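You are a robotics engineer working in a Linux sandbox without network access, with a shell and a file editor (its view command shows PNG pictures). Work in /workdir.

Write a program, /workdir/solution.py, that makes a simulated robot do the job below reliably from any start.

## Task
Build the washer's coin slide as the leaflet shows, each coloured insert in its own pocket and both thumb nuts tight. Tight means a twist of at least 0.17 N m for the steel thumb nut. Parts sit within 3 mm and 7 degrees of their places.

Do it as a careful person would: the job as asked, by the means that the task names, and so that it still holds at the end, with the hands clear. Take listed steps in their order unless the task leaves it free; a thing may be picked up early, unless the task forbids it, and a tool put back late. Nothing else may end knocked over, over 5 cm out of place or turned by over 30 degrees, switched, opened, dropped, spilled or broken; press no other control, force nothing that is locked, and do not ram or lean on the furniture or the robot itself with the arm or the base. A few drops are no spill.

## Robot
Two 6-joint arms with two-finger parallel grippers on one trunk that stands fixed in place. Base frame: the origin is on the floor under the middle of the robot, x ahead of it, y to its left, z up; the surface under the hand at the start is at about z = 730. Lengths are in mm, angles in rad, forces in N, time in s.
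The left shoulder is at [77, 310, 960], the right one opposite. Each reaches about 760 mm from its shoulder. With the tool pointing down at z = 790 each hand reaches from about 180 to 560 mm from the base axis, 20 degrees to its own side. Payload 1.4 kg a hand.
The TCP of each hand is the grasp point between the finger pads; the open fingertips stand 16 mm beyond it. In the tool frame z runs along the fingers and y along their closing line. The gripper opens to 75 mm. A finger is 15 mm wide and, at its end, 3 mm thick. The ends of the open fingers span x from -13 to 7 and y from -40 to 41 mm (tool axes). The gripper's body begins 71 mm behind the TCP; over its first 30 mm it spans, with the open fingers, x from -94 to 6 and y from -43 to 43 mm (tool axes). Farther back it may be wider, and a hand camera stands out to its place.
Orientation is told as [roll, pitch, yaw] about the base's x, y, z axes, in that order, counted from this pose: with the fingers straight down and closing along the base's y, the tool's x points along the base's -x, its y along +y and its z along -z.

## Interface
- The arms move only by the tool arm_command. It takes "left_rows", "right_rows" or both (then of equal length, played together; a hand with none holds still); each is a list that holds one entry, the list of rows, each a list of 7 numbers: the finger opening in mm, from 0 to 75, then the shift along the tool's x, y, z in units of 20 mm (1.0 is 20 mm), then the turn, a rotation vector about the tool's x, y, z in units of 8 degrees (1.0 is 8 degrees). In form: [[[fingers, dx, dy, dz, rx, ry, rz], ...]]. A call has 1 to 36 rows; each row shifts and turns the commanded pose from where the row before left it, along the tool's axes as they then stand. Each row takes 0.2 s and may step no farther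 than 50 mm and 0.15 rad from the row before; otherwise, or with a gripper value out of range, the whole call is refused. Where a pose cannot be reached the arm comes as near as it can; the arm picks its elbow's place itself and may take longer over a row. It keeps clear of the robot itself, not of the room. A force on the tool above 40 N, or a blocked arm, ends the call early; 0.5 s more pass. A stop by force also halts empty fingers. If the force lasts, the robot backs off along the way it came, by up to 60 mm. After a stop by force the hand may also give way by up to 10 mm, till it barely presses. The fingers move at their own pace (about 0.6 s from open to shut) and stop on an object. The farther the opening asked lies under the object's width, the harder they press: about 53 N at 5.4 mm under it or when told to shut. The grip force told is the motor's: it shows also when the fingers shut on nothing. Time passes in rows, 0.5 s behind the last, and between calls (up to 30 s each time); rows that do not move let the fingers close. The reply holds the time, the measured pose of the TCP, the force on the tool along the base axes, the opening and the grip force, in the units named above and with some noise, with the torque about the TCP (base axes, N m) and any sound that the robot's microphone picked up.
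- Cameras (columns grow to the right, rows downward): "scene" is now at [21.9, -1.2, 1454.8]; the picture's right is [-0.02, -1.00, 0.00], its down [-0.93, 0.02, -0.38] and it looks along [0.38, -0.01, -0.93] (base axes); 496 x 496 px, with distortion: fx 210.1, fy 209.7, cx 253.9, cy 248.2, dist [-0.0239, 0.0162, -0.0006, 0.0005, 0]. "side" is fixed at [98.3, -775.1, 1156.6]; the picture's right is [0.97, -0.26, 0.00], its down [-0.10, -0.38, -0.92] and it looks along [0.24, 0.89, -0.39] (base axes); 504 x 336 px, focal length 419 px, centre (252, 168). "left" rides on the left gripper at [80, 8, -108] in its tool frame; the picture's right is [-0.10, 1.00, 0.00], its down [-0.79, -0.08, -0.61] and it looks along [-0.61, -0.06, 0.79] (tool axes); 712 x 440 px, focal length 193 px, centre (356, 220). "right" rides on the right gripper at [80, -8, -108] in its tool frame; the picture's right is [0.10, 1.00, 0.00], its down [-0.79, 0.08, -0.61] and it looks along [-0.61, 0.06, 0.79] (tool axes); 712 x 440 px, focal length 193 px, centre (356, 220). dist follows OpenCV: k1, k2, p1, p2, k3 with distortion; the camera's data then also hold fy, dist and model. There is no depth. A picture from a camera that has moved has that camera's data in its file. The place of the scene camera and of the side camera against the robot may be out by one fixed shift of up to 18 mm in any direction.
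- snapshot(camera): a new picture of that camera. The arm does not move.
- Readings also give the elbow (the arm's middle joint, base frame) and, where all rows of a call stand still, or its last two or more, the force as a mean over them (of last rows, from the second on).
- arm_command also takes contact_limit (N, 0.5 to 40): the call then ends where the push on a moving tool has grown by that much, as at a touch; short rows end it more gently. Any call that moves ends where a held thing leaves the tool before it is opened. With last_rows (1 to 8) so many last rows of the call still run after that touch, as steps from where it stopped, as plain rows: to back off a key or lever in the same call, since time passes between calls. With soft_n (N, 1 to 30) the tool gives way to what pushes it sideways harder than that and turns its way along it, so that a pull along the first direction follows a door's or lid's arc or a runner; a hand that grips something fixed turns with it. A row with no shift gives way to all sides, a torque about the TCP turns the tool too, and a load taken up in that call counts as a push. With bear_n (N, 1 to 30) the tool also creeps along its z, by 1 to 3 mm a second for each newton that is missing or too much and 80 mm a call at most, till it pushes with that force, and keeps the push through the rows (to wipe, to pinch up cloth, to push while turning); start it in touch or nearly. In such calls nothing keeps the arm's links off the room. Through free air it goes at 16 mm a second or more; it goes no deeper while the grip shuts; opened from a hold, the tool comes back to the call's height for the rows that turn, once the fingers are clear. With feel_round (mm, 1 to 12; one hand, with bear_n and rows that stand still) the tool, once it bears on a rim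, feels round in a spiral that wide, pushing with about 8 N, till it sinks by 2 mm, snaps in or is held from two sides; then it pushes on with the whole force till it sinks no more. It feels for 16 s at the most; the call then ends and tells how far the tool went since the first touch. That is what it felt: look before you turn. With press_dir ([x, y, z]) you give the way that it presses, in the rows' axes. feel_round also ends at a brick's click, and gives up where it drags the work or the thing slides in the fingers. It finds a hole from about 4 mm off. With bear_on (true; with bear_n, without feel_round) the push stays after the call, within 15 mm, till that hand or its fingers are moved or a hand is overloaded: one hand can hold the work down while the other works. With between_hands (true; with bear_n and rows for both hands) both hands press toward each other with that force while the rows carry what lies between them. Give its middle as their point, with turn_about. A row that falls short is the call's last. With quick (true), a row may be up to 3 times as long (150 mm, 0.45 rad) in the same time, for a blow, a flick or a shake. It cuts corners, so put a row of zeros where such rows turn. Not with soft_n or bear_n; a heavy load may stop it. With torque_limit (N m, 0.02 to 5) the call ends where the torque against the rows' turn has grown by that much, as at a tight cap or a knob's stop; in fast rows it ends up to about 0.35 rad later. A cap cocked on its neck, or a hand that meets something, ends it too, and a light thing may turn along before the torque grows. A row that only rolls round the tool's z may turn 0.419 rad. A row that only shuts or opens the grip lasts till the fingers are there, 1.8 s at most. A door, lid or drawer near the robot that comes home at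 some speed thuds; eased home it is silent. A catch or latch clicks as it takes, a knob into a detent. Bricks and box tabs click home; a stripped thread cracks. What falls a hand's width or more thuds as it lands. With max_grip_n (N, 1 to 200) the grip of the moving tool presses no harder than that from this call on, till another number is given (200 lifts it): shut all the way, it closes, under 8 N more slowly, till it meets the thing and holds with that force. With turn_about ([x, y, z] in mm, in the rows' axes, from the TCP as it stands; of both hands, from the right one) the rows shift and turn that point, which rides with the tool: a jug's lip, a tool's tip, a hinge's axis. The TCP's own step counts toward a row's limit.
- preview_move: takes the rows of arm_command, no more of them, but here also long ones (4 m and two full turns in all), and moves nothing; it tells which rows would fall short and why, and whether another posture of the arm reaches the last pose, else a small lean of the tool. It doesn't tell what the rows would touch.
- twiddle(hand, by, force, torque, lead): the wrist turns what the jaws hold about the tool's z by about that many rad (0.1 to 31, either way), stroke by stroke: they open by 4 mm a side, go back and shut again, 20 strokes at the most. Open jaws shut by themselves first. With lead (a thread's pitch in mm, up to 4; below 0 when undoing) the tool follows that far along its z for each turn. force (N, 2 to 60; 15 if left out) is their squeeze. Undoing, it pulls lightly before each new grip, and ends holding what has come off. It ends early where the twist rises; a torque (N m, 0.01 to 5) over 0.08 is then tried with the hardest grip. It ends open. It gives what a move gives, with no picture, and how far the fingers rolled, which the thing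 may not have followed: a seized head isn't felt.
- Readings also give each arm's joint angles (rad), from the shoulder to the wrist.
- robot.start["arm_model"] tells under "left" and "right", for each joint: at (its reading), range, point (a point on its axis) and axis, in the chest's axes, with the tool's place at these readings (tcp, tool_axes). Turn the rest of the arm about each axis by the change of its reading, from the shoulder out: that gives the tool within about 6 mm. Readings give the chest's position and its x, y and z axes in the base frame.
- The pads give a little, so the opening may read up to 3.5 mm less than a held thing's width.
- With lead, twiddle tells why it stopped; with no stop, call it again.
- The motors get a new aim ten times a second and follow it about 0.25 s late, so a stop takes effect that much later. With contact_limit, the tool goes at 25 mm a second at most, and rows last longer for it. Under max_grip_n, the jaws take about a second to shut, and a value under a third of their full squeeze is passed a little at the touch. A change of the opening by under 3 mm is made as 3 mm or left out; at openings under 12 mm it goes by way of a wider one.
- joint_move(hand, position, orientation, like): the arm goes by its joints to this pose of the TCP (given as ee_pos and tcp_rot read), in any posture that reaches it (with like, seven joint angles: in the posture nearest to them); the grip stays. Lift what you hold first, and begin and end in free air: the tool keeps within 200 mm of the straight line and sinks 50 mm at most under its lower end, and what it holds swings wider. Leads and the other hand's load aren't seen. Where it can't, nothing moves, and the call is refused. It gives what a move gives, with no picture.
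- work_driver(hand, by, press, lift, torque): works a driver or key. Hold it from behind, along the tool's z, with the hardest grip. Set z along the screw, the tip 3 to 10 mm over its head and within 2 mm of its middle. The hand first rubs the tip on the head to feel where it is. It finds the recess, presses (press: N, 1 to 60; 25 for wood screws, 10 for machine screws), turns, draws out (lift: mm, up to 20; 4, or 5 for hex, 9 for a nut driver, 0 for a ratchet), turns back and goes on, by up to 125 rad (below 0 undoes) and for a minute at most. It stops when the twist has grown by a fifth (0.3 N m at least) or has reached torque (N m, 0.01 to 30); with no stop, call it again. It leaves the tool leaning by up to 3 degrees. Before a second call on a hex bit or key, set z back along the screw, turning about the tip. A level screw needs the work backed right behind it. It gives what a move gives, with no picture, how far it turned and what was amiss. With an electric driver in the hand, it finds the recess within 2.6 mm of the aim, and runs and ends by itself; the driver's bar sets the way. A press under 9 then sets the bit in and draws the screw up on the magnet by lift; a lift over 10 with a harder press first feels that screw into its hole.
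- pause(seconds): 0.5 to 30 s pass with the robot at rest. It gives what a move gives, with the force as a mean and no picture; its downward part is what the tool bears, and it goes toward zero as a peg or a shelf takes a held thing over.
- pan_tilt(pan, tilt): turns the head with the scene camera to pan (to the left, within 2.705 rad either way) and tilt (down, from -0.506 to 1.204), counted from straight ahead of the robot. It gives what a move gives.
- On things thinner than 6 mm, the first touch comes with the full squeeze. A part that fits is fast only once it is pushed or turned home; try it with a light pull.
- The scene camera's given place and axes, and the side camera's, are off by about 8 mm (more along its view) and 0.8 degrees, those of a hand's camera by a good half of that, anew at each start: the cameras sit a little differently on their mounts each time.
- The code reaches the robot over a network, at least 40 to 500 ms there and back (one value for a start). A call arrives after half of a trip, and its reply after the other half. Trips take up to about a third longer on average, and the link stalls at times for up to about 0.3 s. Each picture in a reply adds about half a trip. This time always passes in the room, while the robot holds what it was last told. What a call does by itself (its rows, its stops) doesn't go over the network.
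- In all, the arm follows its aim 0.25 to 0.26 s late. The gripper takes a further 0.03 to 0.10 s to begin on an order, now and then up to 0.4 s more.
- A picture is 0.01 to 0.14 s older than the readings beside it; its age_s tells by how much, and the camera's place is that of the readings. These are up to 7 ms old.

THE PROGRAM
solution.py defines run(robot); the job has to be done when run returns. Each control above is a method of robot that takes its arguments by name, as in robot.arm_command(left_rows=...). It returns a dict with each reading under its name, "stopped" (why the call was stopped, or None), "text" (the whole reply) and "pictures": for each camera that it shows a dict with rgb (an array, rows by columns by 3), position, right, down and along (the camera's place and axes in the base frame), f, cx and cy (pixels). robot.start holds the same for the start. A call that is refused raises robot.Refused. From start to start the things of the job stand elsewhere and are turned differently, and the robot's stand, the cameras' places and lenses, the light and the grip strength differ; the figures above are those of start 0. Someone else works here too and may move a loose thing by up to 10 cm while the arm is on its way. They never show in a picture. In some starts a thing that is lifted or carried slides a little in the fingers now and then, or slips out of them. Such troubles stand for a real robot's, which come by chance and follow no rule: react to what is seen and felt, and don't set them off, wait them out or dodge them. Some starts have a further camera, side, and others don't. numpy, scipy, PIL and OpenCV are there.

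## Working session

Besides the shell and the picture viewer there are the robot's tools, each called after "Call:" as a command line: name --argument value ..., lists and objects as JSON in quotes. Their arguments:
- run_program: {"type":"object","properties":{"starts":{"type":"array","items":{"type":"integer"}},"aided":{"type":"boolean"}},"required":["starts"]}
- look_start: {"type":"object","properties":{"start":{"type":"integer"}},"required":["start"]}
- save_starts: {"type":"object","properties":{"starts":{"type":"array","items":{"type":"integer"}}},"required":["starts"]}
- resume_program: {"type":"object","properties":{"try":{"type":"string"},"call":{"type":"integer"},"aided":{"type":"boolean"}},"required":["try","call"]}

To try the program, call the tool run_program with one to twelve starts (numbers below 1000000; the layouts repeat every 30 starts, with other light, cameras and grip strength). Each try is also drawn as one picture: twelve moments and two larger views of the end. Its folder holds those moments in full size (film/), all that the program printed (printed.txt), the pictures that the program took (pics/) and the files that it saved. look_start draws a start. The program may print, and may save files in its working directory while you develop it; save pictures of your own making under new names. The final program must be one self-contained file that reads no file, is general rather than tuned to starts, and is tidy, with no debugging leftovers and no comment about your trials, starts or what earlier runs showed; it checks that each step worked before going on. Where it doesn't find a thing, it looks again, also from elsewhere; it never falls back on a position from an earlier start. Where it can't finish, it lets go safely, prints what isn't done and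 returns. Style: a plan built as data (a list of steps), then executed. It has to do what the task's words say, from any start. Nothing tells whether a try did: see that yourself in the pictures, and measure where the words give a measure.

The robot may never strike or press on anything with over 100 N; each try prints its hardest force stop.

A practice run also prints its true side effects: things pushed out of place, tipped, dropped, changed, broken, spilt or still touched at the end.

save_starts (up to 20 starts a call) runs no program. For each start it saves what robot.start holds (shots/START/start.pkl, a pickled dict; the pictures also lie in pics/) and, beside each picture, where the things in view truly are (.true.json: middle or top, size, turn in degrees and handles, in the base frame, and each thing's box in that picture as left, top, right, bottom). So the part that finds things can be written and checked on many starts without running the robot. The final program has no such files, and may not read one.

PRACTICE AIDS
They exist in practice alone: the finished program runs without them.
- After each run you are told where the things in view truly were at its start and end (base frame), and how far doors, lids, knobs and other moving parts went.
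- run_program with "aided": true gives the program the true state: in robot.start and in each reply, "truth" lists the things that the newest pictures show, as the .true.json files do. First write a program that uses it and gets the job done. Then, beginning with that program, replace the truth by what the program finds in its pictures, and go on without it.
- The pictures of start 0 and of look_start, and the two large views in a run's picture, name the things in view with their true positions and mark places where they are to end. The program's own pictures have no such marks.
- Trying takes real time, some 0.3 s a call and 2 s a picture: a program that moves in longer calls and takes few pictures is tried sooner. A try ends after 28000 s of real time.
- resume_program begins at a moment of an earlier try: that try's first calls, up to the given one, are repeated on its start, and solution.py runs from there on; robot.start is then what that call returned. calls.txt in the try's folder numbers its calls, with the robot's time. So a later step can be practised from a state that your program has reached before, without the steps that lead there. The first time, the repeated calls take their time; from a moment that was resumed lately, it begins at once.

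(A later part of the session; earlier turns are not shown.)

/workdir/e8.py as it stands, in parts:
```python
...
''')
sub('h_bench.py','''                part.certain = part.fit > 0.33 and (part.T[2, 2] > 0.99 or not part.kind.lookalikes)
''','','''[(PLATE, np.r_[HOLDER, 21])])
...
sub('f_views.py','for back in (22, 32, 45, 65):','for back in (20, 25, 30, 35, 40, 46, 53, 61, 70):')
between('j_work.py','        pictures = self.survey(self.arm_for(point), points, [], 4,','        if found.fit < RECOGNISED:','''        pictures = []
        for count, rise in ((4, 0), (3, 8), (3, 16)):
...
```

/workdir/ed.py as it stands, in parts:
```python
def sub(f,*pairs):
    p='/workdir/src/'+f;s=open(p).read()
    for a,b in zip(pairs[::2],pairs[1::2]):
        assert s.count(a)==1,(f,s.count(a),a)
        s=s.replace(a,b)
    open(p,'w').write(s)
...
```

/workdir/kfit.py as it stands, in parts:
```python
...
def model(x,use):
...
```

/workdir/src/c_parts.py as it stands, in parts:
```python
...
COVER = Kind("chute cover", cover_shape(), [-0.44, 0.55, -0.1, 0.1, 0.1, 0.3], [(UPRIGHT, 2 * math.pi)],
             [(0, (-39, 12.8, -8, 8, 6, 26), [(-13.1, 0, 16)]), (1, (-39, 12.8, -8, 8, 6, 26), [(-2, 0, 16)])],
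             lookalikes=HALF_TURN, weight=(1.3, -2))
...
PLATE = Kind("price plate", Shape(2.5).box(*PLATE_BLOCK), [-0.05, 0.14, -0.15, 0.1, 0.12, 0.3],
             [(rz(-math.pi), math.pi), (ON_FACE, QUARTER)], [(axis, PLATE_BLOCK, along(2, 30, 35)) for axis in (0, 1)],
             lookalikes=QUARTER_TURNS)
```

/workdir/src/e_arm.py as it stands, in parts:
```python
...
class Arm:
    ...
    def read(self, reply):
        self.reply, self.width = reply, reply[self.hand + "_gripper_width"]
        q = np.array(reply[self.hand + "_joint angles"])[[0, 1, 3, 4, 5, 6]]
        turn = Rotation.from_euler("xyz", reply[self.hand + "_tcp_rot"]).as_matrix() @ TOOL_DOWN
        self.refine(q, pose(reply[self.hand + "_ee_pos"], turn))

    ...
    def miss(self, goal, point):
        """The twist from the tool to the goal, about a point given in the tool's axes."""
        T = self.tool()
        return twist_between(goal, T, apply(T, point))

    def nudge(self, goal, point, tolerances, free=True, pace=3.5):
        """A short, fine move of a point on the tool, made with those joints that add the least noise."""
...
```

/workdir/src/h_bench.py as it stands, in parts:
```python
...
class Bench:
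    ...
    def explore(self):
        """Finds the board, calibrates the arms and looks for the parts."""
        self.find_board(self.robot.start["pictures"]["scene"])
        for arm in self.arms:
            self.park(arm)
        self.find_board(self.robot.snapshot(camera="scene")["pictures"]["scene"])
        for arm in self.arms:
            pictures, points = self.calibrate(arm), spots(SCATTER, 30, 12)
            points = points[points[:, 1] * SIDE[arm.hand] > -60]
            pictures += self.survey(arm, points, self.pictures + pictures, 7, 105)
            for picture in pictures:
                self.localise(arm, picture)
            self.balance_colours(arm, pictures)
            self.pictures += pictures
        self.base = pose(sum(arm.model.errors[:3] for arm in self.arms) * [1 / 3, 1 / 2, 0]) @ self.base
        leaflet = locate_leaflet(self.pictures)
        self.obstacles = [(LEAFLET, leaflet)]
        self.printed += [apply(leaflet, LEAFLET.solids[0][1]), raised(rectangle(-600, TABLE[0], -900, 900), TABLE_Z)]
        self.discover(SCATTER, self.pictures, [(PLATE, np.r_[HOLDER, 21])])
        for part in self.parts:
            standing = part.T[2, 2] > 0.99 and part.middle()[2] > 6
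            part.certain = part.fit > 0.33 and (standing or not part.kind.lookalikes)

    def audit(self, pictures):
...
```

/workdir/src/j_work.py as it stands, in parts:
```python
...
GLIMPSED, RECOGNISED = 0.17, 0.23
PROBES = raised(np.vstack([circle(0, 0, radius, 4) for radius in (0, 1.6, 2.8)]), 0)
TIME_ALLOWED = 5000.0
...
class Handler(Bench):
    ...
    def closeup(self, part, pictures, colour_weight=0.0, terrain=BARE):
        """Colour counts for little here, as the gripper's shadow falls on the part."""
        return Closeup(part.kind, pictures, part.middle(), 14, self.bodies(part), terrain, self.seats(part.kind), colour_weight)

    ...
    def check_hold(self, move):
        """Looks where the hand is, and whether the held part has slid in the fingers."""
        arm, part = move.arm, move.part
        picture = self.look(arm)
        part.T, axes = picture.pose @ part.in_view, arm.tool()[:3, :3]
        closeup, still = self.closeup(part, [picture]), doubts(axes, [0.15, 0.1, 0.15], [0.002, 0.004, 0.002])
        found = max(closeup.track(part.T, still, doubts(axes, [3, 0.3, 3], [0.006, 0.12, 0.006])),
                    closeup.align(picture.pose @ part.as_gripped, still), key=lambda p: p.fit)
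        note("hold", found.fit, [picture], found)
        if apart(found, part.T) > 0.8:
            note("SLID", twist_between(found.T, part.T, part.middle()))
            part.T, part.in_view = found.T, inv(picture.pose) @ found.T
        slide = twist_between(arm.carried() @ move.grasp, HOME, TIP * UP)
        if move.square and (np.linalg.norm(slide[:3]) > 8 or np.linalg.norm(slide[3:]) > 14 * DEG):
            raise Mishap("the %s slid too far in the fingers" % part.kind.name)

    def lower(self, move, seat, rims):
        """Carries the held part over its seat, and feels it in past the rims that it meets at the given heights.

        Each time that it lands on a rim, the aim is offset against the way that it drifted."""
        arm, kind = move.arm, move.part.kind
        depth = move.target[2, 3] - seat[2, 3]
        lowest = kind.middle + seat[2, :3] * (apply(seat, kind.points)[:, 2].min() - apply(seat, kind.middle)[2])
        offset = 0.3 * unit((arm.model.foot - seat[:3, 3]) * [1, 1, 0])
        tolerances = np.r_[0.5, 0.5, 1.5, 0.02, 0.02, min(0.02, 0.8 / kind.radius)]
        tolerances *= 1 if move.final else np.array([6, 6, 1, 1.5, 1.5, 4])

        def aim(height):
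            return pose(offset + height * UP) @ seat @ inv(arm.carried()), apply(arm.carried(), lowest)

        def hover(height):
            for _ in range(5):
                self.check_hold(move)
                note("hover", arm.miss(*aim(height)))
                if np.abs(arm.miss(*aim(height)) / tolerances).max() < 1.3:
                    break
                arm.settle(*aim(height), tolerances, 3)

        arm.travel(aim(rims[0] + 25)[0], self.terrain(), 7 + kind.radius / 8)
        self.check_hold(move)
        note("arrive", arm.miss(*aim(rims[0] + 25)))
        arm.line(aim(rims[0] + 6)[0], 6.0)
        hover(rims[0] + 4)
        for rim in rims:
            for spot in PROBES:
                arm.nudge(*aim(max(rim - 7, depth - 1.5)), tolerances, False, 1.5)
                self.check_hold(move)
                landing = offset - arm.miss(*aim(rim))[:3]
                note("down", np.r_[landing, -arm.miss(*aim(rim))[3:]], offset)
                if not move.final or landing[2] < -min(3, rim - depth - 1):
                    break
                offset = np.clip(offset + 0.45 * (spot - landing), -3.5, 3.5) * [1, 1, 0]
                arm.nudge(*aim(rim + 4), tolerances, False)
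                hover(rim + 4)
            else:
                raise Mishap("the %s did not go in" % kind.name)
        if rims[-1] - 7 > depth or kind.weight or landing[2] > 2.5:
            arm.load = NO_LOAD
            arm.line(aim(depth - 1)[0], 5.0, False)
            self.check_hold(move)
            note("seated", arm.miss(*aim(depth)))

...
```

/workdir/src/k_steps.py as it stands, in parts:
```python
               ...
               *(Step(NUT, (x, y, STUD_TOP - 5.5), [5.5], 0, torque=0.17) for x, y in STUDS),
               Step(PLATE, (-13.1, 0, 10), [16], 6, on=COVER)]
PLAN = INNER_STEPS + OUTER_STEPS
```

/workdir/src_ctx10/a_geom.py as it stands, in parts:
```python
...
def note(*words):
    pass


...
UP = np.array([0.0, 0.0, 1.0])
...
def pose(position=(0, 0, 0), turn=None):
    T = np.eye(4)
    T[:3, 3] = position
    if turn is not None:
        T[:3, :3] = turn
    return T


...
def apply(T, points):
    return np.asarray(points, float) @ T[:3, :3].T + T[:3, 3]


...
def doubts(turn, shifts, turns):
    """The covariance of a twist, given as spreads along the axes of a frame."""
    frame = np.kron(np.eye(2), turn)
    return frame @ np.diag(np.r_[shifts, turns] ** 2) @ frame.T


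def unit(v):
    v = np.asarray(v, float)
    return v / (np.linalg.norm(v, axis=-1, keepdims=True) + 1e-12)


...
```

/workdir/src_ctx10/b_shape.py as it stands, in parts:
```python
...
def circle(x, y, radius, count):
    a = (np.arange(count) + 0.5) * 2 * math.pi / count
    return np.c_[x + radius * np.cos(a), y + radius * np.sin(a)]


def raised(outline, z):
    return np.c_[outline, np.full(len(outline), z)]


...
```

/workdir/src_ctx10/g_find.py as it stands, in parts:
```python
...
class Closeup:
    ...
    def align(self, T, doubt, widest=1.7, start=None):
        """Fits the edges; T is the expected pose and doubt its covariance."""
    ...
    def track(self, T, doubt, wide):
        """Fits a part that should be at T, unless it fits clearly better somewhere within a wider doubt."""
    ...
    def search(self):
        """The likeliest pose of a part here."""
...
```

```bash
cd /workdir && cat > t81.py <<'E'
import re,glob,sys
for f in sorted(glob.glob('runs/02[2-9]_*/notes.txt')+glob.glob('runs/03*/notes.txt')):
    L=open(f).read().split('\n');mv=None;H=[]
    for i,l in enumerate(L):
        if ' MOVE ' in l: mv=l;H=[]
        if re.match(r'\d+ (hold|closed) ',l): H.append(re.search(r'T\[.*',l)[0] if 'T[' in l else '')
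        if ' SLID ' in l and len(H)>1 and H[-1]:
            tr=[x for x in L[i-3:i] if 'track' in x][-1].split()
            w=mv.split(']')[1].split()[3]
            print(f.split('/')[1][:3]+'_'+f.split('start')[1][:2],l.split()[0],' '.join(mv.split()[2:4]),w,tr[2],tr[3],l.split('SLID')[1],H[-2],'->',H[-1])
E
python t81.py | awk '{print}' | cut -c1-150 | wc -l;  python t81.py | cut -c1-150 | tail -110
```

```text
87
023_31 75 guide roller 18.00 0.25 0.39  [-0.3 -0.9 -0.7|-3.2 0.8 0.0] T[1 -1 -0.1] tilt0 -> T[1 -1 -0.2] tilt4
023_31 792 yellow insert 26.00 0.29 0.57  [0.4 0.1 -2.7|0.0 3.4 0.0] T[1 -1 -0.9] tilt0 -> T[-0 -0 0.6] tilt1
023_31 981 chute cover 51.80 0.22 0.59  [0.3 0.1 -5.0|0.1 -1.9 -0.1] T[2 0 -0.0] tilt0 -> T[1 -0 -0.5] tilt1
023_35 244 ratchet bar 51.00 0.29 0.46  [-0.9 0.0 -1.3|-0.0 4.0 0.0] T[2 -0 -0.2] tilt0 -> T[2 -1 -0.1] tilt1
023_35 473 yellow insert 26.00 0.35 0.53  [0.8 0.0 1.9|0.1 8.0 -0.0] T[2 -0 0.0] tilt1 -> T[-0 -1 -1.6] tilt1
023_35 517 black insert 26.00 0.36 0.50  [0.3 0.0 0.9|-0.0 -2.8 0.0] T[1 -1 1.0] tilt0 -> T[-0 -1 0.2] tilt1
024_18 575 ratchet bar 51.00 0.19 0.33  [0.8 0.1 -1.1|0.1 -2.4 0.0] T[0 -0 -0.9] tilt1 -> T[-0 -1 -0.4] tilt1
024_18 734 ratchet bar 51.00 0.10 0.27  [-1.0 0.1 3.6|0.3 1.9 -0.1] T[4 -0 -0.1] tilt12 -> T[2 -0 -1.5] tilt25
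024_18 1207 blue insert 26.00 0.21 0.50  [1.1 0.0 3.1|0.0 0.2 -0.0] T[6 -1 0.0] tilt1 -> T[5 -1 -2.7] tilt1
024_18 1264 green insert 8.00 0.09 0.20  [0.1 -1.1 -0.8|2.0 0.0 0.0] T[5 -0 0.6] tilt1 -> T[5 -0 1.3] tilt2
024_18 1387 yellow insert 26.00 0.32 0.48  [2.3 0.0 -0.3|0.0 -1.3 -0.0] T[6 -0 1.4] tilt180 -> T[4 -1 2.0] tilt180
024_18 1726 black insert 26.00 0.22 0.34  [1.3 -0.3 -0.6|-0.0 -1.5 0.0] T[7 -2 -0.2] tilt4 -> T[3 0 1.5] tilt3
024_18 1777 black insert 26.00 0.20 0.32  [1.8 0.1 0.3|0.0 -1.0 -0.0] T[3 1 1.1] tilt3 -> T[2 -0 0.7] tilt2
024_18 1819 chute cover 51.80 0.12 0.56  [2.9 -0.1 1.0|-0.2 0.0 0.3] T[6 -1 0.9] tilt0 -> T[7 -0 -0.4] tilt0
024_18 2038 price plate 43.00 0.34 0.50  [-0.8 0.1 -0.9|0.0 5.1 -0.1] T[6 -0 1.7] tilt6 -> T[7 0 2.4] tilt6
024_24 129 guide roller 18.00 0.21 0.35  [0.1 -0.0 0.8|-0.0 0.8 0.0] T[1 -1 -0.1] tilt1 -> T[1 -1 -0.1] tilt0
024_24 346 return spring 15.00 0.33 0.47  [-0.0 0.7 -0.4|-1.0 -0.0 0.0] T[1 -1 -0.5] tilt1 -> T[1 -2 -0.2] tilt1
024_24 406 return spring 43.00 0.07 0.14  [0.1 0.4 -1.1|0.0 0.0 0.0] T[0 -1 0.4] tilt0 -> T[2 0 -1.1] tilt28
024_24 439 return spring 15.00 0.32 0.47  [-0.0 1.5 0.1|-3.9 0.0 0.0] T[1 -1 -0.2] tilt67 -> T[1 -3 -0.8] tilt67
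024_24 451 return spring 15.00 0.32 0.46  [-0.0 -0.5 0.5|3.2 -0.0 0.1] T[1 -2 -0.3] tilt69 -> T[1 -2 -0.9] tilt69
024_24 609 green insert 26.00 0.31 0.50  [-1.2 -0.1 -1.5|-0.1 13.2 0.0] T[1 -1 -0.5] tilt0 -> T[1 -1 1.1] tilt1
024_24 612 green insert 26.00 0.27 0.47  [2.7 0.0 0.0|-0.0 -3.6 -0.0] T[1 -1 1.1] tilt1 -> T[-2 -1 2.0] tilt14
024_24 668 black insert 26.00 0.13 0.32  [-1.3 -0.0 -1.9|-0.0 -0.9 0.0] T[1 1 -0.4] tilt90 -> T[2 -0 -1.9] tilt90
024_28 261 return spring 15.00 0.35 0.48  [-0.0 1.1 -0.1|-1.1 -0.0 0.0] T[1 1 -0.0] tilt4 -> T[0 -0 0.3] tilt4
024_28 370 black insert 26.00 0.12 0.52  [2.1 -0.0 -1.5|0.0 -5.0 0.1] T[1 -1 -1.0] tilt90 -> T[1 -1 -0.2] tilt4
024_28 1085 return spring 15.00 0.21 0.45  [1.1 2.9 3.1|-6.0 2.3 -0.0] T[-1 -4 0.7] tilt1 -> T[1 -0 -3.4] tilt0
024_28 1186 black insert 8.00 -0.09 0.00  [-1.0 -0.9 -2.6|1.9 -2.3 0.1] T[117 -124 4.6] tilt0 -> T[119 -123 8.2] tilt0
024_28 1218 black insert 8.00 -0.02 0.09  [0.2 0.2 -0.9|6.9 -7.3 0.5] T[125 -122 11.9] tilt0 -> T[125 -122 13.1] tilt0
026_16 142 guide roller 18.00 0.08 0.42  [-0.6 0.6 -1.6|-1.4 -1.4 0.0] T[-1 -1 -0.1] tilt90 -> T[-0 -0 -0.0] tilt92
026_16 186 coin carrier 58.00 0.20 0.56  [0.1 0.2 -4.9|-0.7 0.2 0.0] T[-1 0 0.6] tilt0 -> T[-1 0 -0.1] tilt1
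026_16 311 return spring 15.00 0.19 0.54  [0.0 0.4 -1.1|0.8 -0.0 -0.0] T[-1 -0 -0.8] tilt1 -> T[-2 -1 -0.3] tilt2
026_16 351 black insert 26.00 0.39 0.54  [1.0 -0.0 0.2|-0.0 -0.4 0.0] T[-0 0 0.4] tilt1 -> T[-1 1 0.1] tilt1
026_16 445 blue insert 26.00 0.21 0.45  [1.3 0.0 3.2|-0.0 1.4 0.0] T[-0 0 -0.5] tilt1 -> T[-2 0 -3.4] tilt1
026_16 500 yellow insert 26.00 0.28 0.53  [0.9 0.0 2.3|-0.0 1.8 -0.0] T[-0 0 -0.2] tilt2 -> T[-1 0 -2.0] tilt1
026_18 393 black insert 26.00 0.32 0.47  [-0.9 -0.0 -0.3|0.0 5.0 0.0] T[-0 -1 0.7] tilt1 -> T[1 -0 1.0] tilt1
026_18 565 yellow insert 26.00 0.28 0.41  [-0.1 -0.4 0.9|-2.6 -0.0 -0.1] T[2 -0 -0.7] tilt90 -> T[0 1 -1.3] tilt89
026_18 605 yellow insert 26.00 0.28 0.47  [0.6 -0.1 -0.6|-0.0 -0.3 0.0] T[0 -1 0.2] tilt0 -> T[0 -1 0.8] tilt1
026_28 774 price plate 43.00 0.34 0.59  [-0.9 -0.1 -0.4|0.0 3.6 -0.0] T[-1 -0 -0.8] tilt7 -> T[0 -1 -1.0] tilt5
027_37 149 guide roller 18.00 0.07 0.29  [-1.6 -1.0 -0.4|0.3 -0.6 -0.0] T[2 -0 1.6] tilt90 -> T[-0 -1 -1.2] tilt178
027_37 182 guide roller 18.00 0.26 0.55  [1.0 -0.0 -1.1|0.0 0.9 -0.0] T[-1 -0 -0.8] tilt2 -> T[-2 -0 0.2] tilt0
027_39 331 return spring 15.00 0.10 0.41  [-0.1 0.6 -0.6|19.3 0.2 -0.3] T[2 -1 -0.9] tilt2 -> T[1 -1 -0.6] tilt21
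027_39 620 black insert 26.00 0.17 0.42  [-2.0 -0.0 3.3|0.4 28.8 0.0] T[0 -1 0.8] tilt1 -> T[1 -2 -3.0] tilt1
027_39 623 black insert 26.00 0.10 0.40  [-0.2 -0.3 2.1|8.3 -3.3 0.1] T[1 -2 -3.0] tilt1 -> T[1 2 -3.6] tilt29
027_39 710 black insert 26.00 0.25 0.38  [1.3 -0.0 -0.4|-0.0 -0.5 -0.0] T[0 -1 -0.2] tilt0 -> T[-1 -1 0.1] tilt0
027_39 859 price plate 43.00 0.25 0.48  [-0.7 -0.1 -0.4|-0.1 -10.0 0.1] T[-1 -1 -0.3] tilt9 -> T[0 -1 0.5] tilt8
027_39 875 price plate 43.00 0.25 0.40  [-1.1 -0.0 1.3|0.0 -0.2 -0.1] T[1 0 -0.1] tilt2 -> T[1 -0 -1.5] tilt2
027_42 258 ratchet bar 12.00 0.29 0.43  [0.1 -0.7 -0.1|2.4 0.0 0.1] T[1 -0 -0.4] tilt18 -> T[-1 1 -2.3] tilt2
027_42 303 return spring 15.00 0.19 0.33  [-0.1 -0.6 0.6|3.5 -0.0 0.1] T[-2 0 -0.7] tilt1 -> T[-2 1 -1.2] tilt1
027_42 327 return spring 15.00 0.17 0.35  [0.0 -0.9 0.3|3.8 -0.0 0.0] T[-1 -0 -0.8] tilt1 -> T[-1 1 -0.8] tilt2
027_42 423 blue insert 26.00 0.36 0.58  [-1.6 -0.0 -1.1|-0.0 -0.8 0.0] T[-1 1 -4.5] tilt0 -> T[1 -0 -3.5] tilt0
027_56 205 coin carrier 13.20 0.08 0.61  [0.8 -0.1 -7.0|-0.3 -1.6 -0.1] T[0 -0 1.0] tilt0 -> T[0 -0 1.6] tilt2
027_56 311 ratchet bar 51.00 0.16 0.53  [-0.4 -0.0 -1.6|0.0 -1.2 -0.0] T[-0 -0 -0.1] tilt0 -> T[1 0 -1.8] tilt2
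027_56 390 return spring 43.00 -0.16 -0.05  [-0.0 -1.5 0.3|-0.0 -0.0 -0.0] T[2 -1 0.7] tilt0 -> T[1 0 0.4] tilt15
028_33 79 guide roller 18.00 0.08 0.17  [0.5 -0.4 -0.5|1.9 1.9 0.0] T[-0 1 0.1] tilt1 -> T[-0 2 0.6] tilt1
028_33 106 guide roller 18.00 0.15 0.34  [0.0 0.1 -0.2|-3.4 1.9 -0.0] T[-0 -1 -0.4] tilt1 -> T[-1 -1 -0.2] tilt0
028_33 136 guide roller 18.00 0.19 0.32  [0.2 -0.7 -0.2|1.2 0.3 0.0] T[0 -1 -0.3] tilt1 -> T[-0 1 0.3] tilt1
028_33 610 black insert 26.00 0.16 0.33  [-1.3 -0.1 0.1|-0.1 10.7 0.0] T[0 -0 -0.3] tilt1 -> T[1 0 -1.8] tilt0
028_33 641 black insert 26.00 0.24 0.47  [-1.4 -0.1 2.6|-0.0 4.2 0.1] T[2 1 -2.0] tilt11 -> T[3 0 -5.0] tilt12
028_33 701 black insert 26.00 0.37 0.51  [1.2 0.0 -0.3|-0.0 -0.5 -0.0] T[0 -0 -0.1] tilt1 -> T[-2 -0 0.4] tilt1
028_33 847 price plate 43.00 0.37 0.59  [2.8 0.1 -1.6|0.1 8.5 0.1] T[-1 -0 -0.2] tilt9 -> T[-5 -0 1.3] tilt9
028_33 851 price plate 43.00 0.18 0.45  [0.2 0.1 -1.8|0.0 2.5 0.0] T[-5 -0 1.3] tilt9 -> T[-5 -0 2.3] tilt17
028_36 168 guide roller 18.00 0.11 0.39  [0.0 0.3 -0.3|-3.3 0.0 -0.0] T[-1 1 -0.3] tilt3 -> T[-1 0 -0.4] tilt3
028_36 295 return spring 15.00 0.15 0.31  [-0.4 0.8 3.1|-1.8 0.0 0.1] T[-2 -0 1.6] tilt1 -> T[-1 0 -1.4] tilt2
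028_36 297 return spring 15.00 0.14 0.34  [-0.1 1.5 -0.4|4.6 -0.0 0.1] T[-1 0 -1.4] tilt2 -> T[-2 -2 -1.2] tilt3
028_36 331 return spring 15.00 0.26 0.44  [-0.2 1.2 -3.9|5.6 -0.1 -0.2] T[-1 -2 -1.1] tilt2 -> T[-1 -3 2.8] tilt2
028_36 340 return spring 15.00 0.00 0.00  [0.4 -3.3 1.6|-8.4 0.3 0.2] T[-2 -2 3.2] tilt8 -> T[-2 1 2.2] tilt8
028_36 407 black insert 26.00 0.25 0.46  [0.7 -0.0 -1.7|0.3 12.6 0.2] T[0 2 0.2] tilt0 -> T[-1 -0 1.9] tilt1
028_36 409 black insert 26.00 0.36 0.59  [-0.0 -0.0 1.5|0.0 -12.4 -0.0] T[-1 -0 1.9] tilt1 -> T[-2 0 0.1] tilt14
028_36 432 black insert 26.00 0.42 0.43  [-1.0 0.0 0.3|0.0 -0.2 -0.0] T[-1 0 0.6] tilt3 -> T[-0 -0 0.4] tilt1
028_36 526 green insert 26.00 0.19 0.45  [0.8 -0.0 -3.1|0.1 4.4 0.0] T[1 -0 0.4] tilt0 -> T[-1 1 0.4] tilt2
028_36 754 price plate 43.00 0.09 0.52  [0.8 -0.1 -3.3|-0.0 -3.5 0.0] T[-0 1 0.3] tilt0 -> T[-2 1 -0.6] tilt1
028_40 67 guide roller 18.00 0.29 0.42  [0.1 -0.3 0.0|4.9 1.2 0.0] T[-2 1 0.1] tilt1 -> T[-2 1 0.1] tilt1
028_40 201 coin carrier 13.20 0.17 0.58  [-1.0 -0.2 -7.4|-0.4 2.4 0.2] T[-1 -0 1.0] tilt0 -> T[-1 1 0.3] tilt3
028_40 467 yellow insert 26.00 0.22 0.57  [1.5 0.0 3.5|-0.0 3.1 -0.0] T[-1 0 0.6] tilt1 -> T[-2 0 -3.3] tilt2
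028_43 244 guide roller 18.00 0.07 0.37  [-0.3 -0.1 -1.2|0.0 -0.1 -0.0] T[-0 -1 -0.5] tilt1 -> T[-1 -1 0.4] tilt2
028_43 586 return spring 15.00 0.33 0.48  [-0.2 1.5 0.2|-1.4 -0.0 -0.3] T[1 -2 -0.9] tilt15 -> T[1 -3 -0.5] tilt15
028_43 588 return spring 15.00 0.36 0.43  [0.2 -1.5 -0.2|1.4 -0.0 0.4] T[1 -3 -0.5] tilt15 -> T[1 -2 0.0] tilt15
028_43 666 black insert 26.00 0.26 0.44  [-1.6 0.0 -2.8|-0.0 6.1 -0.0] T[1 -2 0.1] tilt2 -> T[2 -2 3.6] tilt2
028_43 670 black insert 26.00 0.22 0.55  [2.0 0.1 3.0|-0.1 -7.3 0.3] T[2 -2 3.6] tilt2 -> T[0 -1 0.5] tilt5
028_43 675 black insert 26.00 0.38 0.39  [-0.5 -0.1 -0.1|-0.0 1.3 0.0] T[0 -1 -0.0] tilt1 -> T[1 -1 0.6] tilt1
028_43 765 green insert 26.00 0.25 0.53  [0.9 0.0 3.2|-0.0 2.3 -0.0] T[1 -1 0.7] tilt0 -> T[0 -1 -3.1] tilt0
028_60 693 yellow insert 26.00 0.28 0.48  [1.0 0.0 -1.4|0.0 6.9 0.0] T[-1 1 -0.1] tilt0 -> T[-4 2 -2.3] tilt0
028_67 228 ratchet bar 51.00 0.41 0.58  [-1.0 0.4 1.4|-0.7 -1.7 0.1] T[-0 -1 0.4] tilt90 -> T[1 -1 -0.3] tilt90
028_67 462 black insert 26.00 0.15 0.39  [-0.8 -0.0 -1.2|0.1 1.4 -0.0] T[-0 0 -0.4] tilt0 -> T[1 -0 -0.4] tilt1
028_67 464 black insert 26.00 0.19 0.31  [0.7 0.0 1.3|-0.0 -1.4 0.0] T[1 -0 -0.4] tilt1 -> T[0 -0 -1.5] tilt3
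028_67 468 black insert 26.00 0.27 0.50  [0.5 -0.1 -0.5|-0.0 19.5 -0.1] T[0 -0 -1.5] tilt3 -> T[-0 0 -1.0] tilt2
028_67 471 black insert 26.00 0.18 0.40  [-0.3 0.2 -1.8|0.6 0.6 0.0] T[-0 0 -1.0] tilt2 -> T[0 -1 -1.4] tilt20
```

```bash
cd /workdir && cp -r src src_ctx11 && cat > /tmp/e.py <<'E'
from ed import *
sub('j_work.py','''        closeup, still = self.closeup(part, [picture]), doubts(axes, [0.15, 0.1, 0.15], [0.002, 0.004, 0.002])
        found = max(closeup.track(part.T, still, doubts(axes, [3, 0.3, 3], [0.006, 0.12, 0.006])),
                    closeup.align(picture.pose @ part.as_gripped, still), key=lambda p: p.fit)
''','''        closeup, still = self.closeup(part, [picture]), doubts(axes, [0.15, 0.1, 0.15], [0.002, 0.004, 0.002])
        leverage = np.ptp(apply(part.T, part.kind.points) @ np.cross(UP, axes[:, 1]))
        sliding = doubts(axes, [3, 0.3, 3], [0.006, min(0.002 * leverage, 0.1), 0.006])
        found = max(closeup.track(part.T, still, sliding), closeup.align(picture.pose @ part.as_gripped, still),
                    key=lambda p: p.fit)
''',
'''PROBES = raised(np.vstack([circle(0, 0, radius, 4) for radius in (0, 1.6, 2.8)]), 0)''',
'''PROBES = raised(np.vstack([circle(0, 0, *ring) for ring in ((0, 3), (1.3, 5), (2.3, 6))]), 0)''',
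'''        offset = 0.3 * unit((arm.model.foot - seat[:3, 3]) * [1, 1, 0])
''','''        offset, spot = 0.3 * unit((arm.model.foot - seat[:3, 3]) * [1, 1, 0]), PROBES[0]
''',
'''            return pose(offset + height * UP) @ seat''','''            return pose(offset + spot + height * UP) @ seat''',
'''        hover(rims[0] + 4)
        for rim in rims:
            for spot in PROBES:
                arm.nudge(*aim(max(rim - 7, depth - 1.5)), tolerances, False, 1.5)
                self.check_hold(move)
                landing = offset - arm.miss(*aim(rim))[:3]
                note("down", np.r_[landing, -arm.miss(*aim(rim))[3:]], offset)
                if not move.final or landing[2] < -min(3, rim - depth - 1):
                    break
                offset = np.clip(offset + 0.45 * (spot - landing), -3.5, 3.5) * [1, 1, 0]
                arm.nudge(*aim(rim + 4), tolerances, False)
                hover(rim + 4)
''','''        hover(rims[0] + 4)
        for rim in rims:
            for next_spot in np.roll(PROBES, -1, 0):
                arm.nudge(*aim(max(rim - 7, depth - 1.5)), tolerances, False, 1.5)
                self.check_hold(move)
                landing = offset + spot - arm.miss(*aim(rim))[:3]
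                note("down", np.r_[landing, -arm.miss(*aim(rim))[3:]], offset, spot)
                if not move.final or landing[2] < -min(3, rim - depth - 1):
                    break
                offset, spot = np.clip(offset + 0.45 * (spot - landing), -2.5, 2.5) * [1, 1, 0], next_spot
                clear = min([other for other in rims if other > rim + landing[2] - 3] + rims[:1]) + 4
                arm.nudge(*aim(clear), tolerances, False)
                hover(clear)
''')
sub('k_steps.py','[16], 6, on=COVER','[16, 10], 6, on=COVER')
sub('h_bench.py','''            part.certain = part.fit > 0.33 and (standing or not part.kind.lookalikes)
''','''            part.certain = part.fit > 0.33 and (standing or not part.kind.lookalikes) and part.kind is not PLATE
''','''        """Finds the board, calibrates the arms and looks for the parts."""''','''        """Finds the board, calibrates the arms and looks for the parts.

        The plate is looked at again when its turn comes, as a jolt makes it lean in its holder."""''')
E
python /tmp/e.py; cat src/e_arm.py | sed -n 95,314p
```

```text
    def aim(self, T, load):
        q, torques = self.stance(self.reach(T)[0], load)
        return q - self.errors[18:] * torques


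# ---------------------------------------------------------------- moving an arm
# Friction stops each joint short of its command, by a lag that grows with the torque that the joint bears.

IDLE_LAGS = np.array([[-11, -8, -8, -12, -13, -13], [10, 4, 4, 13, 13, 12]]) / 1000
LOAD_LAGS = np.array([[0, -2.6, -2.2, -5.5, -18, 0], [0, 1.9, 1.6, 4.5, 16, 0]]) / 1000
PLAY = np.array([3.4, 1.5, 0.8, 1.0, 2.0, 1.3]) / 1000
STEP_NOISE = np.array([1.7, 3.0, 7.0, 3.5, 2.0, 2.0]) / 1000
STIFFNESS = np.array([80.0, 80.0, 80.0, 5.0, 5.0, 5.0])
LATE_ROWS = np.array([0.0, 0.0, 0.0, 1.1, 1.1, 1.1])
READING_WEIGHTS = np.r_[[0.15] * 3, [0.0007] * 3] ** -2
BODY_MARGIN = 11.0
JOINT_SETS = np.array(list(product((0, 1), repeat=6)))[1:]
TRACE = []


class Arm:
    """Moves one arm in the work frame."""

    def __init__(self, robot, hand):
        self.robot, self.hand = robot, hand
        self.model = Calibration(hand, pose([480, 0, BOARD_HEIGHT]))
        self.opening, self.load, self.held = FULL_OPENING, NO_LOAD, None
        self.wood, self.failures, self.told_mounts = np.zeros(3), [], []
        self.extra_lags, self.usual_fit = np.zeros((2, 6)), 0.6
        self.command, self.diverted, self.q = None, False, np.full(6, 9.0)
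        self.read(robot.start)

    def read(self, reply):
        self.reply, self.width = reply, reply[self.hand + "_gripper_width"]
        q = np.array(reply[self.hand + "_joint angles"])[[0, 1, 3, 4, 5, 6]]
        turn = Rotation.from_euler("xyz", reply[self.hand + "_tcp_rot"]).as_matrix() @ TOOL_DOWN
        self.refine(q, pose(reply[self.hand + "_ee_pos"], turn))

    def refine(self, q, told):
        """Works out the joint angles from their readings, a reading of the tool's pose and the motors' play."""
        J = jacobian(self.hand, q)
        miss, weighted = twist_between(told, forward(self.hand, q), told[:3, 3]), J.T * READING_WEIGHTS
        self.reading = q + np.linalg.solve(weighted @ J + READING_WEIGHTS[-1] * np.eye(6), weighted @ miss)
        lean = np.zeros(6)
        if self.command is not None:
            back, forth = self.lags(q)
            lean = np.clip((2 * (self.command - self.reading) - back - forth) / (forth - back), -1.2, 1.2)
            lean[0] = math.tanh(3 * lean[0])
        heading, self.q = self.q[0], self.reading - PLAY * lean
        if abs(self.reading[0] - heading) < PLAY[0] + 0.0004:
            self.q[0] = heading

    def lags(self, q):
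        """The lag of each joint, going backward and forward."""
        own, borne = weight_torques(self.hand, q, self.load)
        return IDLE_LAGS + LOAD_LAGS * np.abs(own + borne) - borne / STIFFNESS + self.extra_lags

    def stance(self):
        return self.model.stance(self.q, self.load)

    def tool(self):
        return self.model.tool(self.stance())

    def recommand(self):
        """Gives the arm a fresh command where it stands, so that the command is known again."""
        self.extra_lags -= self.extra_lags.mean(0)
        self.command = self.allowed(self.q + self.lags(self.q).mean(0))
        T = forward(self.hand, self.command)
        angles = Rotation.from_matrix(T[:3, :3] @ TOOL_DOWN).as_euler("xyz")
        try:
            self.read(self.robot.joint_move(hand=self.hand, position=T[:3, 3].tolist(), orientation=angles.tolist(),
                                            like=np.insert(self.command, 2, 0).tolist()))
        except self.robot.Refused:
            self.command = self.reading

    def allowed(self, q):
        """A command near q that the robot will follow: within the joints' limits and clear of its own body."""
        T, opening = forward(self.hand, q), max(self.opening, self.width)
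        if meets_body(self.hand, T[None], opening, BODY_MARGIN)[0]:
            ways_out = np.array([pose(size * way) @ T for size in range(2, 42, 2) for way in (np.eye(3)[0], UP)])
            q = inverse(self.hand, ways_out[meets_body(self.hand, ways_out, opening, BODY_MARGIN).argmin()])[0]
        return np.clip(q, JOINT_LOW + 0.005, JOINT_HIGH - 0.005)

    def span(self, a, b):
        """The length of a step between joint angles, in rows of the greatest size."""
        speed = jacobian(self.hand, (a + b) / 2) @ (b - a)
        return max(np.linalg.norm(speed[:3]) / 48, np.linalg.norm(speed[3:]) / 0.143, np.abs(b - a).max() / 0.25)

    def send(self, commands, grip=None, **options):
        """Plays a list of joint commands, after a change of grip if one is given; tells whether all of them ran."""
        rows, last = [], self.command
        if grip is not None:
            rows, self.opening = [[grip] + [0] * 6], grip
        for q in map(self.allowed, commands):
            poses = forward(self.hand, np.linspace(last, q, int(self.span(last, q)) + 2))
            for step in (inv(a) @ b for a, b in zip(poses, poses[1:])):
                rows.append(np.r_[self.opening, step[:3, 3] / 20, rotvec(step[:3, :3]) / (8 * DEG)].round(6).tolist())
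            last = q
        self.command, self.diverted = last, not np.allclose(last, commands[-1])
        for first in range(0, len(rows), 36):
            reply = self.robot.arm_command(**{self.hand + "_rows": [rows[first:first + 36]]}, **options)
            if reply["stopped"] or any("out of reach" in key for key in reply):
                self.command = None
                break
        width = self.width
        self.read(reply)
        if self.held and self.width < width - 2:
            raise Mishap("the %s slipped" % self.held.kind.name)
        return self.command is not None

    def follow(self, way, pace, rest=2, **options):
        """Leads the joints along a way, by about pace mm a row; joints that stay are left slack."""
        if self.command is None:
            self.recommand()
        way = np.vstack([self.q, way])
        lengths = np.cumsum([0] + [48 * self.span(a, b) + 1e-6 for a, b in zip(way, way[1:])])
        count = int(lengths[-1] / pace) + 2
        count += 2 * (pace > 12)
        speeds = np.minimum(np.minimum(np.arange(count) + 1, (np.arange(count)[::-1] + 1) ** 2 * min(1, 9 / pace)), 2.4)
        path = np.array([np.interp(np.cumsum(speeds) / speeds.sum() * lengths[-1], lengths, x) for x in way.T]).T
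        commands, sense, reached = [], np.zeros(6), self.q
        for q, step in zip(path, np.diff(np.vstack([self.q, path]), axis=0)):
            moving = np.abs(q - reached) > 0.0006
            sense, reached = np.where(moving, np.sign(q - reached), sense), np.where(moving, q, reached)
            back, forth = self.lags(q)
            held = q + (back + forth) / 2 + sense * (forth - back) / 2
            commands.append(held + LATE_ROWS * step)
        return self.send(commands + [held] * rest, **options)

    def learn_lags(self, start, end):
        """Takes in how far the joints stopped from the end of a gentle move in free air."""
        asked = np.sign(end - start) * (np.abs(end - start) > 0.001) * (not self.diverted)
        surprise = np.clip(end - self.q, -0.012, 0.012) * (asked != 0)
        surprise = np.where(np.abs(self.q - start) > 0.0012, surprise, surprise + 0.002 * asked)
        self.extra_lags = np.clip(self.extra_lags + surprise * (0.35 + 0.15 * asked * [[-1], [1]]), -0.025, 0.025)

    def line(self, goal, pace=8.0, free=True):
        """Moves the tool straight to a pose."""
        start, q = self.tool(), self.q
        twist = twist_between(goal, start, start[:3, 3])
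        way = [self.model.aim(nudged(start, s * twist, start[:3, 3]), self.load) for s in np.arange(1, 7) / 6]
        done = self.follow(way, pace)
        if done and free:
            self.learn_lags(q, way[-1])
        return done

    def miss(self, goal, point):
        """The twist from the tool to the goal, about a point given in the tool's axes."""
        T = self.tool()
        return twist_between(goal, T, apply(T, point))

    def nudge(self, goal, point, tolerances, free=True, pace=3.5):
        """A short, fine move of a point on the tool, made with those joints that add the least noise."""
        T, start = self.tool(), self.q
        J = np.kron(np.eye(2), self.model.base[:3, :3]) @ jacobian(self.hand, self.q + self.model.offsets)
        J[:3] += np.cross(J[3:].T, T[:3, :3] @ point).T
        J, miss = J / tolerances[:, None], self.miss(goal, point) / tolerances
        A = J * JOINT_SETS[:, None]
        steps = np.linalg.solve(A.swapaxes(1, 2) @ A + 30 * np.eye(6), (miss @ A)[..., None])[..., 0]
        costs = ((steps @ J.T - miss) ** 2).sum(1) + 0.7 * ((A * STEP_NOISE) ** 2).sum((1, 2))
        end = start + steps[costs.argmin()]
        done = self.follow([end], pace, 3)
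        if done and free:
            self.learn_lags(start, end)
        return done

    def settle(self, goal, point, tolerances, tries=6):
        """Nudges till the point is within the tolerances (x, y, z and three turns) of its place."""
        for left in range(tries, -1, -1):
            TRACE.append(self.miss(goal, point))
            if np.abs(self.miss(goal, point) / tolerances).max() < 1:
                return True
            if not left or not self.nudge(goal, point, tolerances):
                return False

    def travel(self, goal, terrain, clearance=15.0):
        """Goes to a tool pose by the joints, rising over whatever is in the way."""
        self.model.local = HOME
        start, end = self.model.reach(np.array([self.tool(), goal]))[0]
        way = np.linspace(start, end, int(2.5 * self.span(start, end)) + 3)
        poses = self.model.base @ forward(self.hand, way + self.model.offsets)
        needed = poses[:, 2, 3] + terrain.depth(poses, self.points(), 2) + clearance
        level = np.linspace(poses[0, 2, 3], poses[-1, 2, 3], len(poses))
        needed = np.max([np.pad(needed, 2, "edge")[k:k + len(poses)] for k in range(5)] + [level], 0)
        poses[:, 2, 3] = np.minimum(np.maximum.accumulate(needed), np.maximum.accumulate(needed[::-1])[::-1])
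        return self.follow([self.model.aim(T, self.load) for T in list(poses) + [goal]], 36.0)

    def swing(self, goal, centre, angle, pace, **options):
        """Turns the tool about an upright axis, by about the angle, so that it ends at the goal."""
        start = nudged(goal, np.r_[0, 0, 0, -angle * UP], centre)
        offset = twist_between(self.tool(), start, centre)
        way = [nudged(nudged(start, (1 - s) * offset, centre), np.r_[0, 0, 0, s * angle * UP], centre)
               for s in np.linspace(0, 1, int(abs(angle) / 0.1) + 2)[1:]]
        return self.follow([self.model.aim(T, self.load) for T in way], pace, **options)

    def snapshot(self):
        """A picture of the hand's camera, posed as the readings suggest."""
        picture = Picture(self.robot.snapshot(camera=self.hand)["pictures"][self.hand])
        mount, origin = CAMERA_MOUNT[self.hand], np.zeros(3)
        self.told_mounts.append(twist_between(inv(forward(self.hand, self.reading)) @ picture.told, mount, origin))
        self.refine(self.reading, picture.told @ inv(nudged(mount, np.median(self.told_mounts, 0), origin)))
        picture.hand, picture.stance, picture.opening = self.hand, self.stance(), round(self.width)
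        picture.wood = self.wood
        return picture

    def grip(self, opening, **options):
        self.opening = opening
        self.read(self.robot.arm_command(**{self.hand + "_rows": [[[opening] + [0] * 6] * 2]}, **options))

    def carried(self):
        """The pose of the held part in the tool's axes."""
        return self.model.mount @ self.held.in_view

    def points(self):
        """Points over the gripper and what it holds, to be kept clear of things."""
        points = gripper_points(round(self.width if self.held else max(self.opening, self.width)), self.hand)
        if self.held:
            load = apply(self.carried(), self.held.kind.points)
            points = np.vstack([points, np.c_[load, np.zeros(len(load))]])
        return points
```

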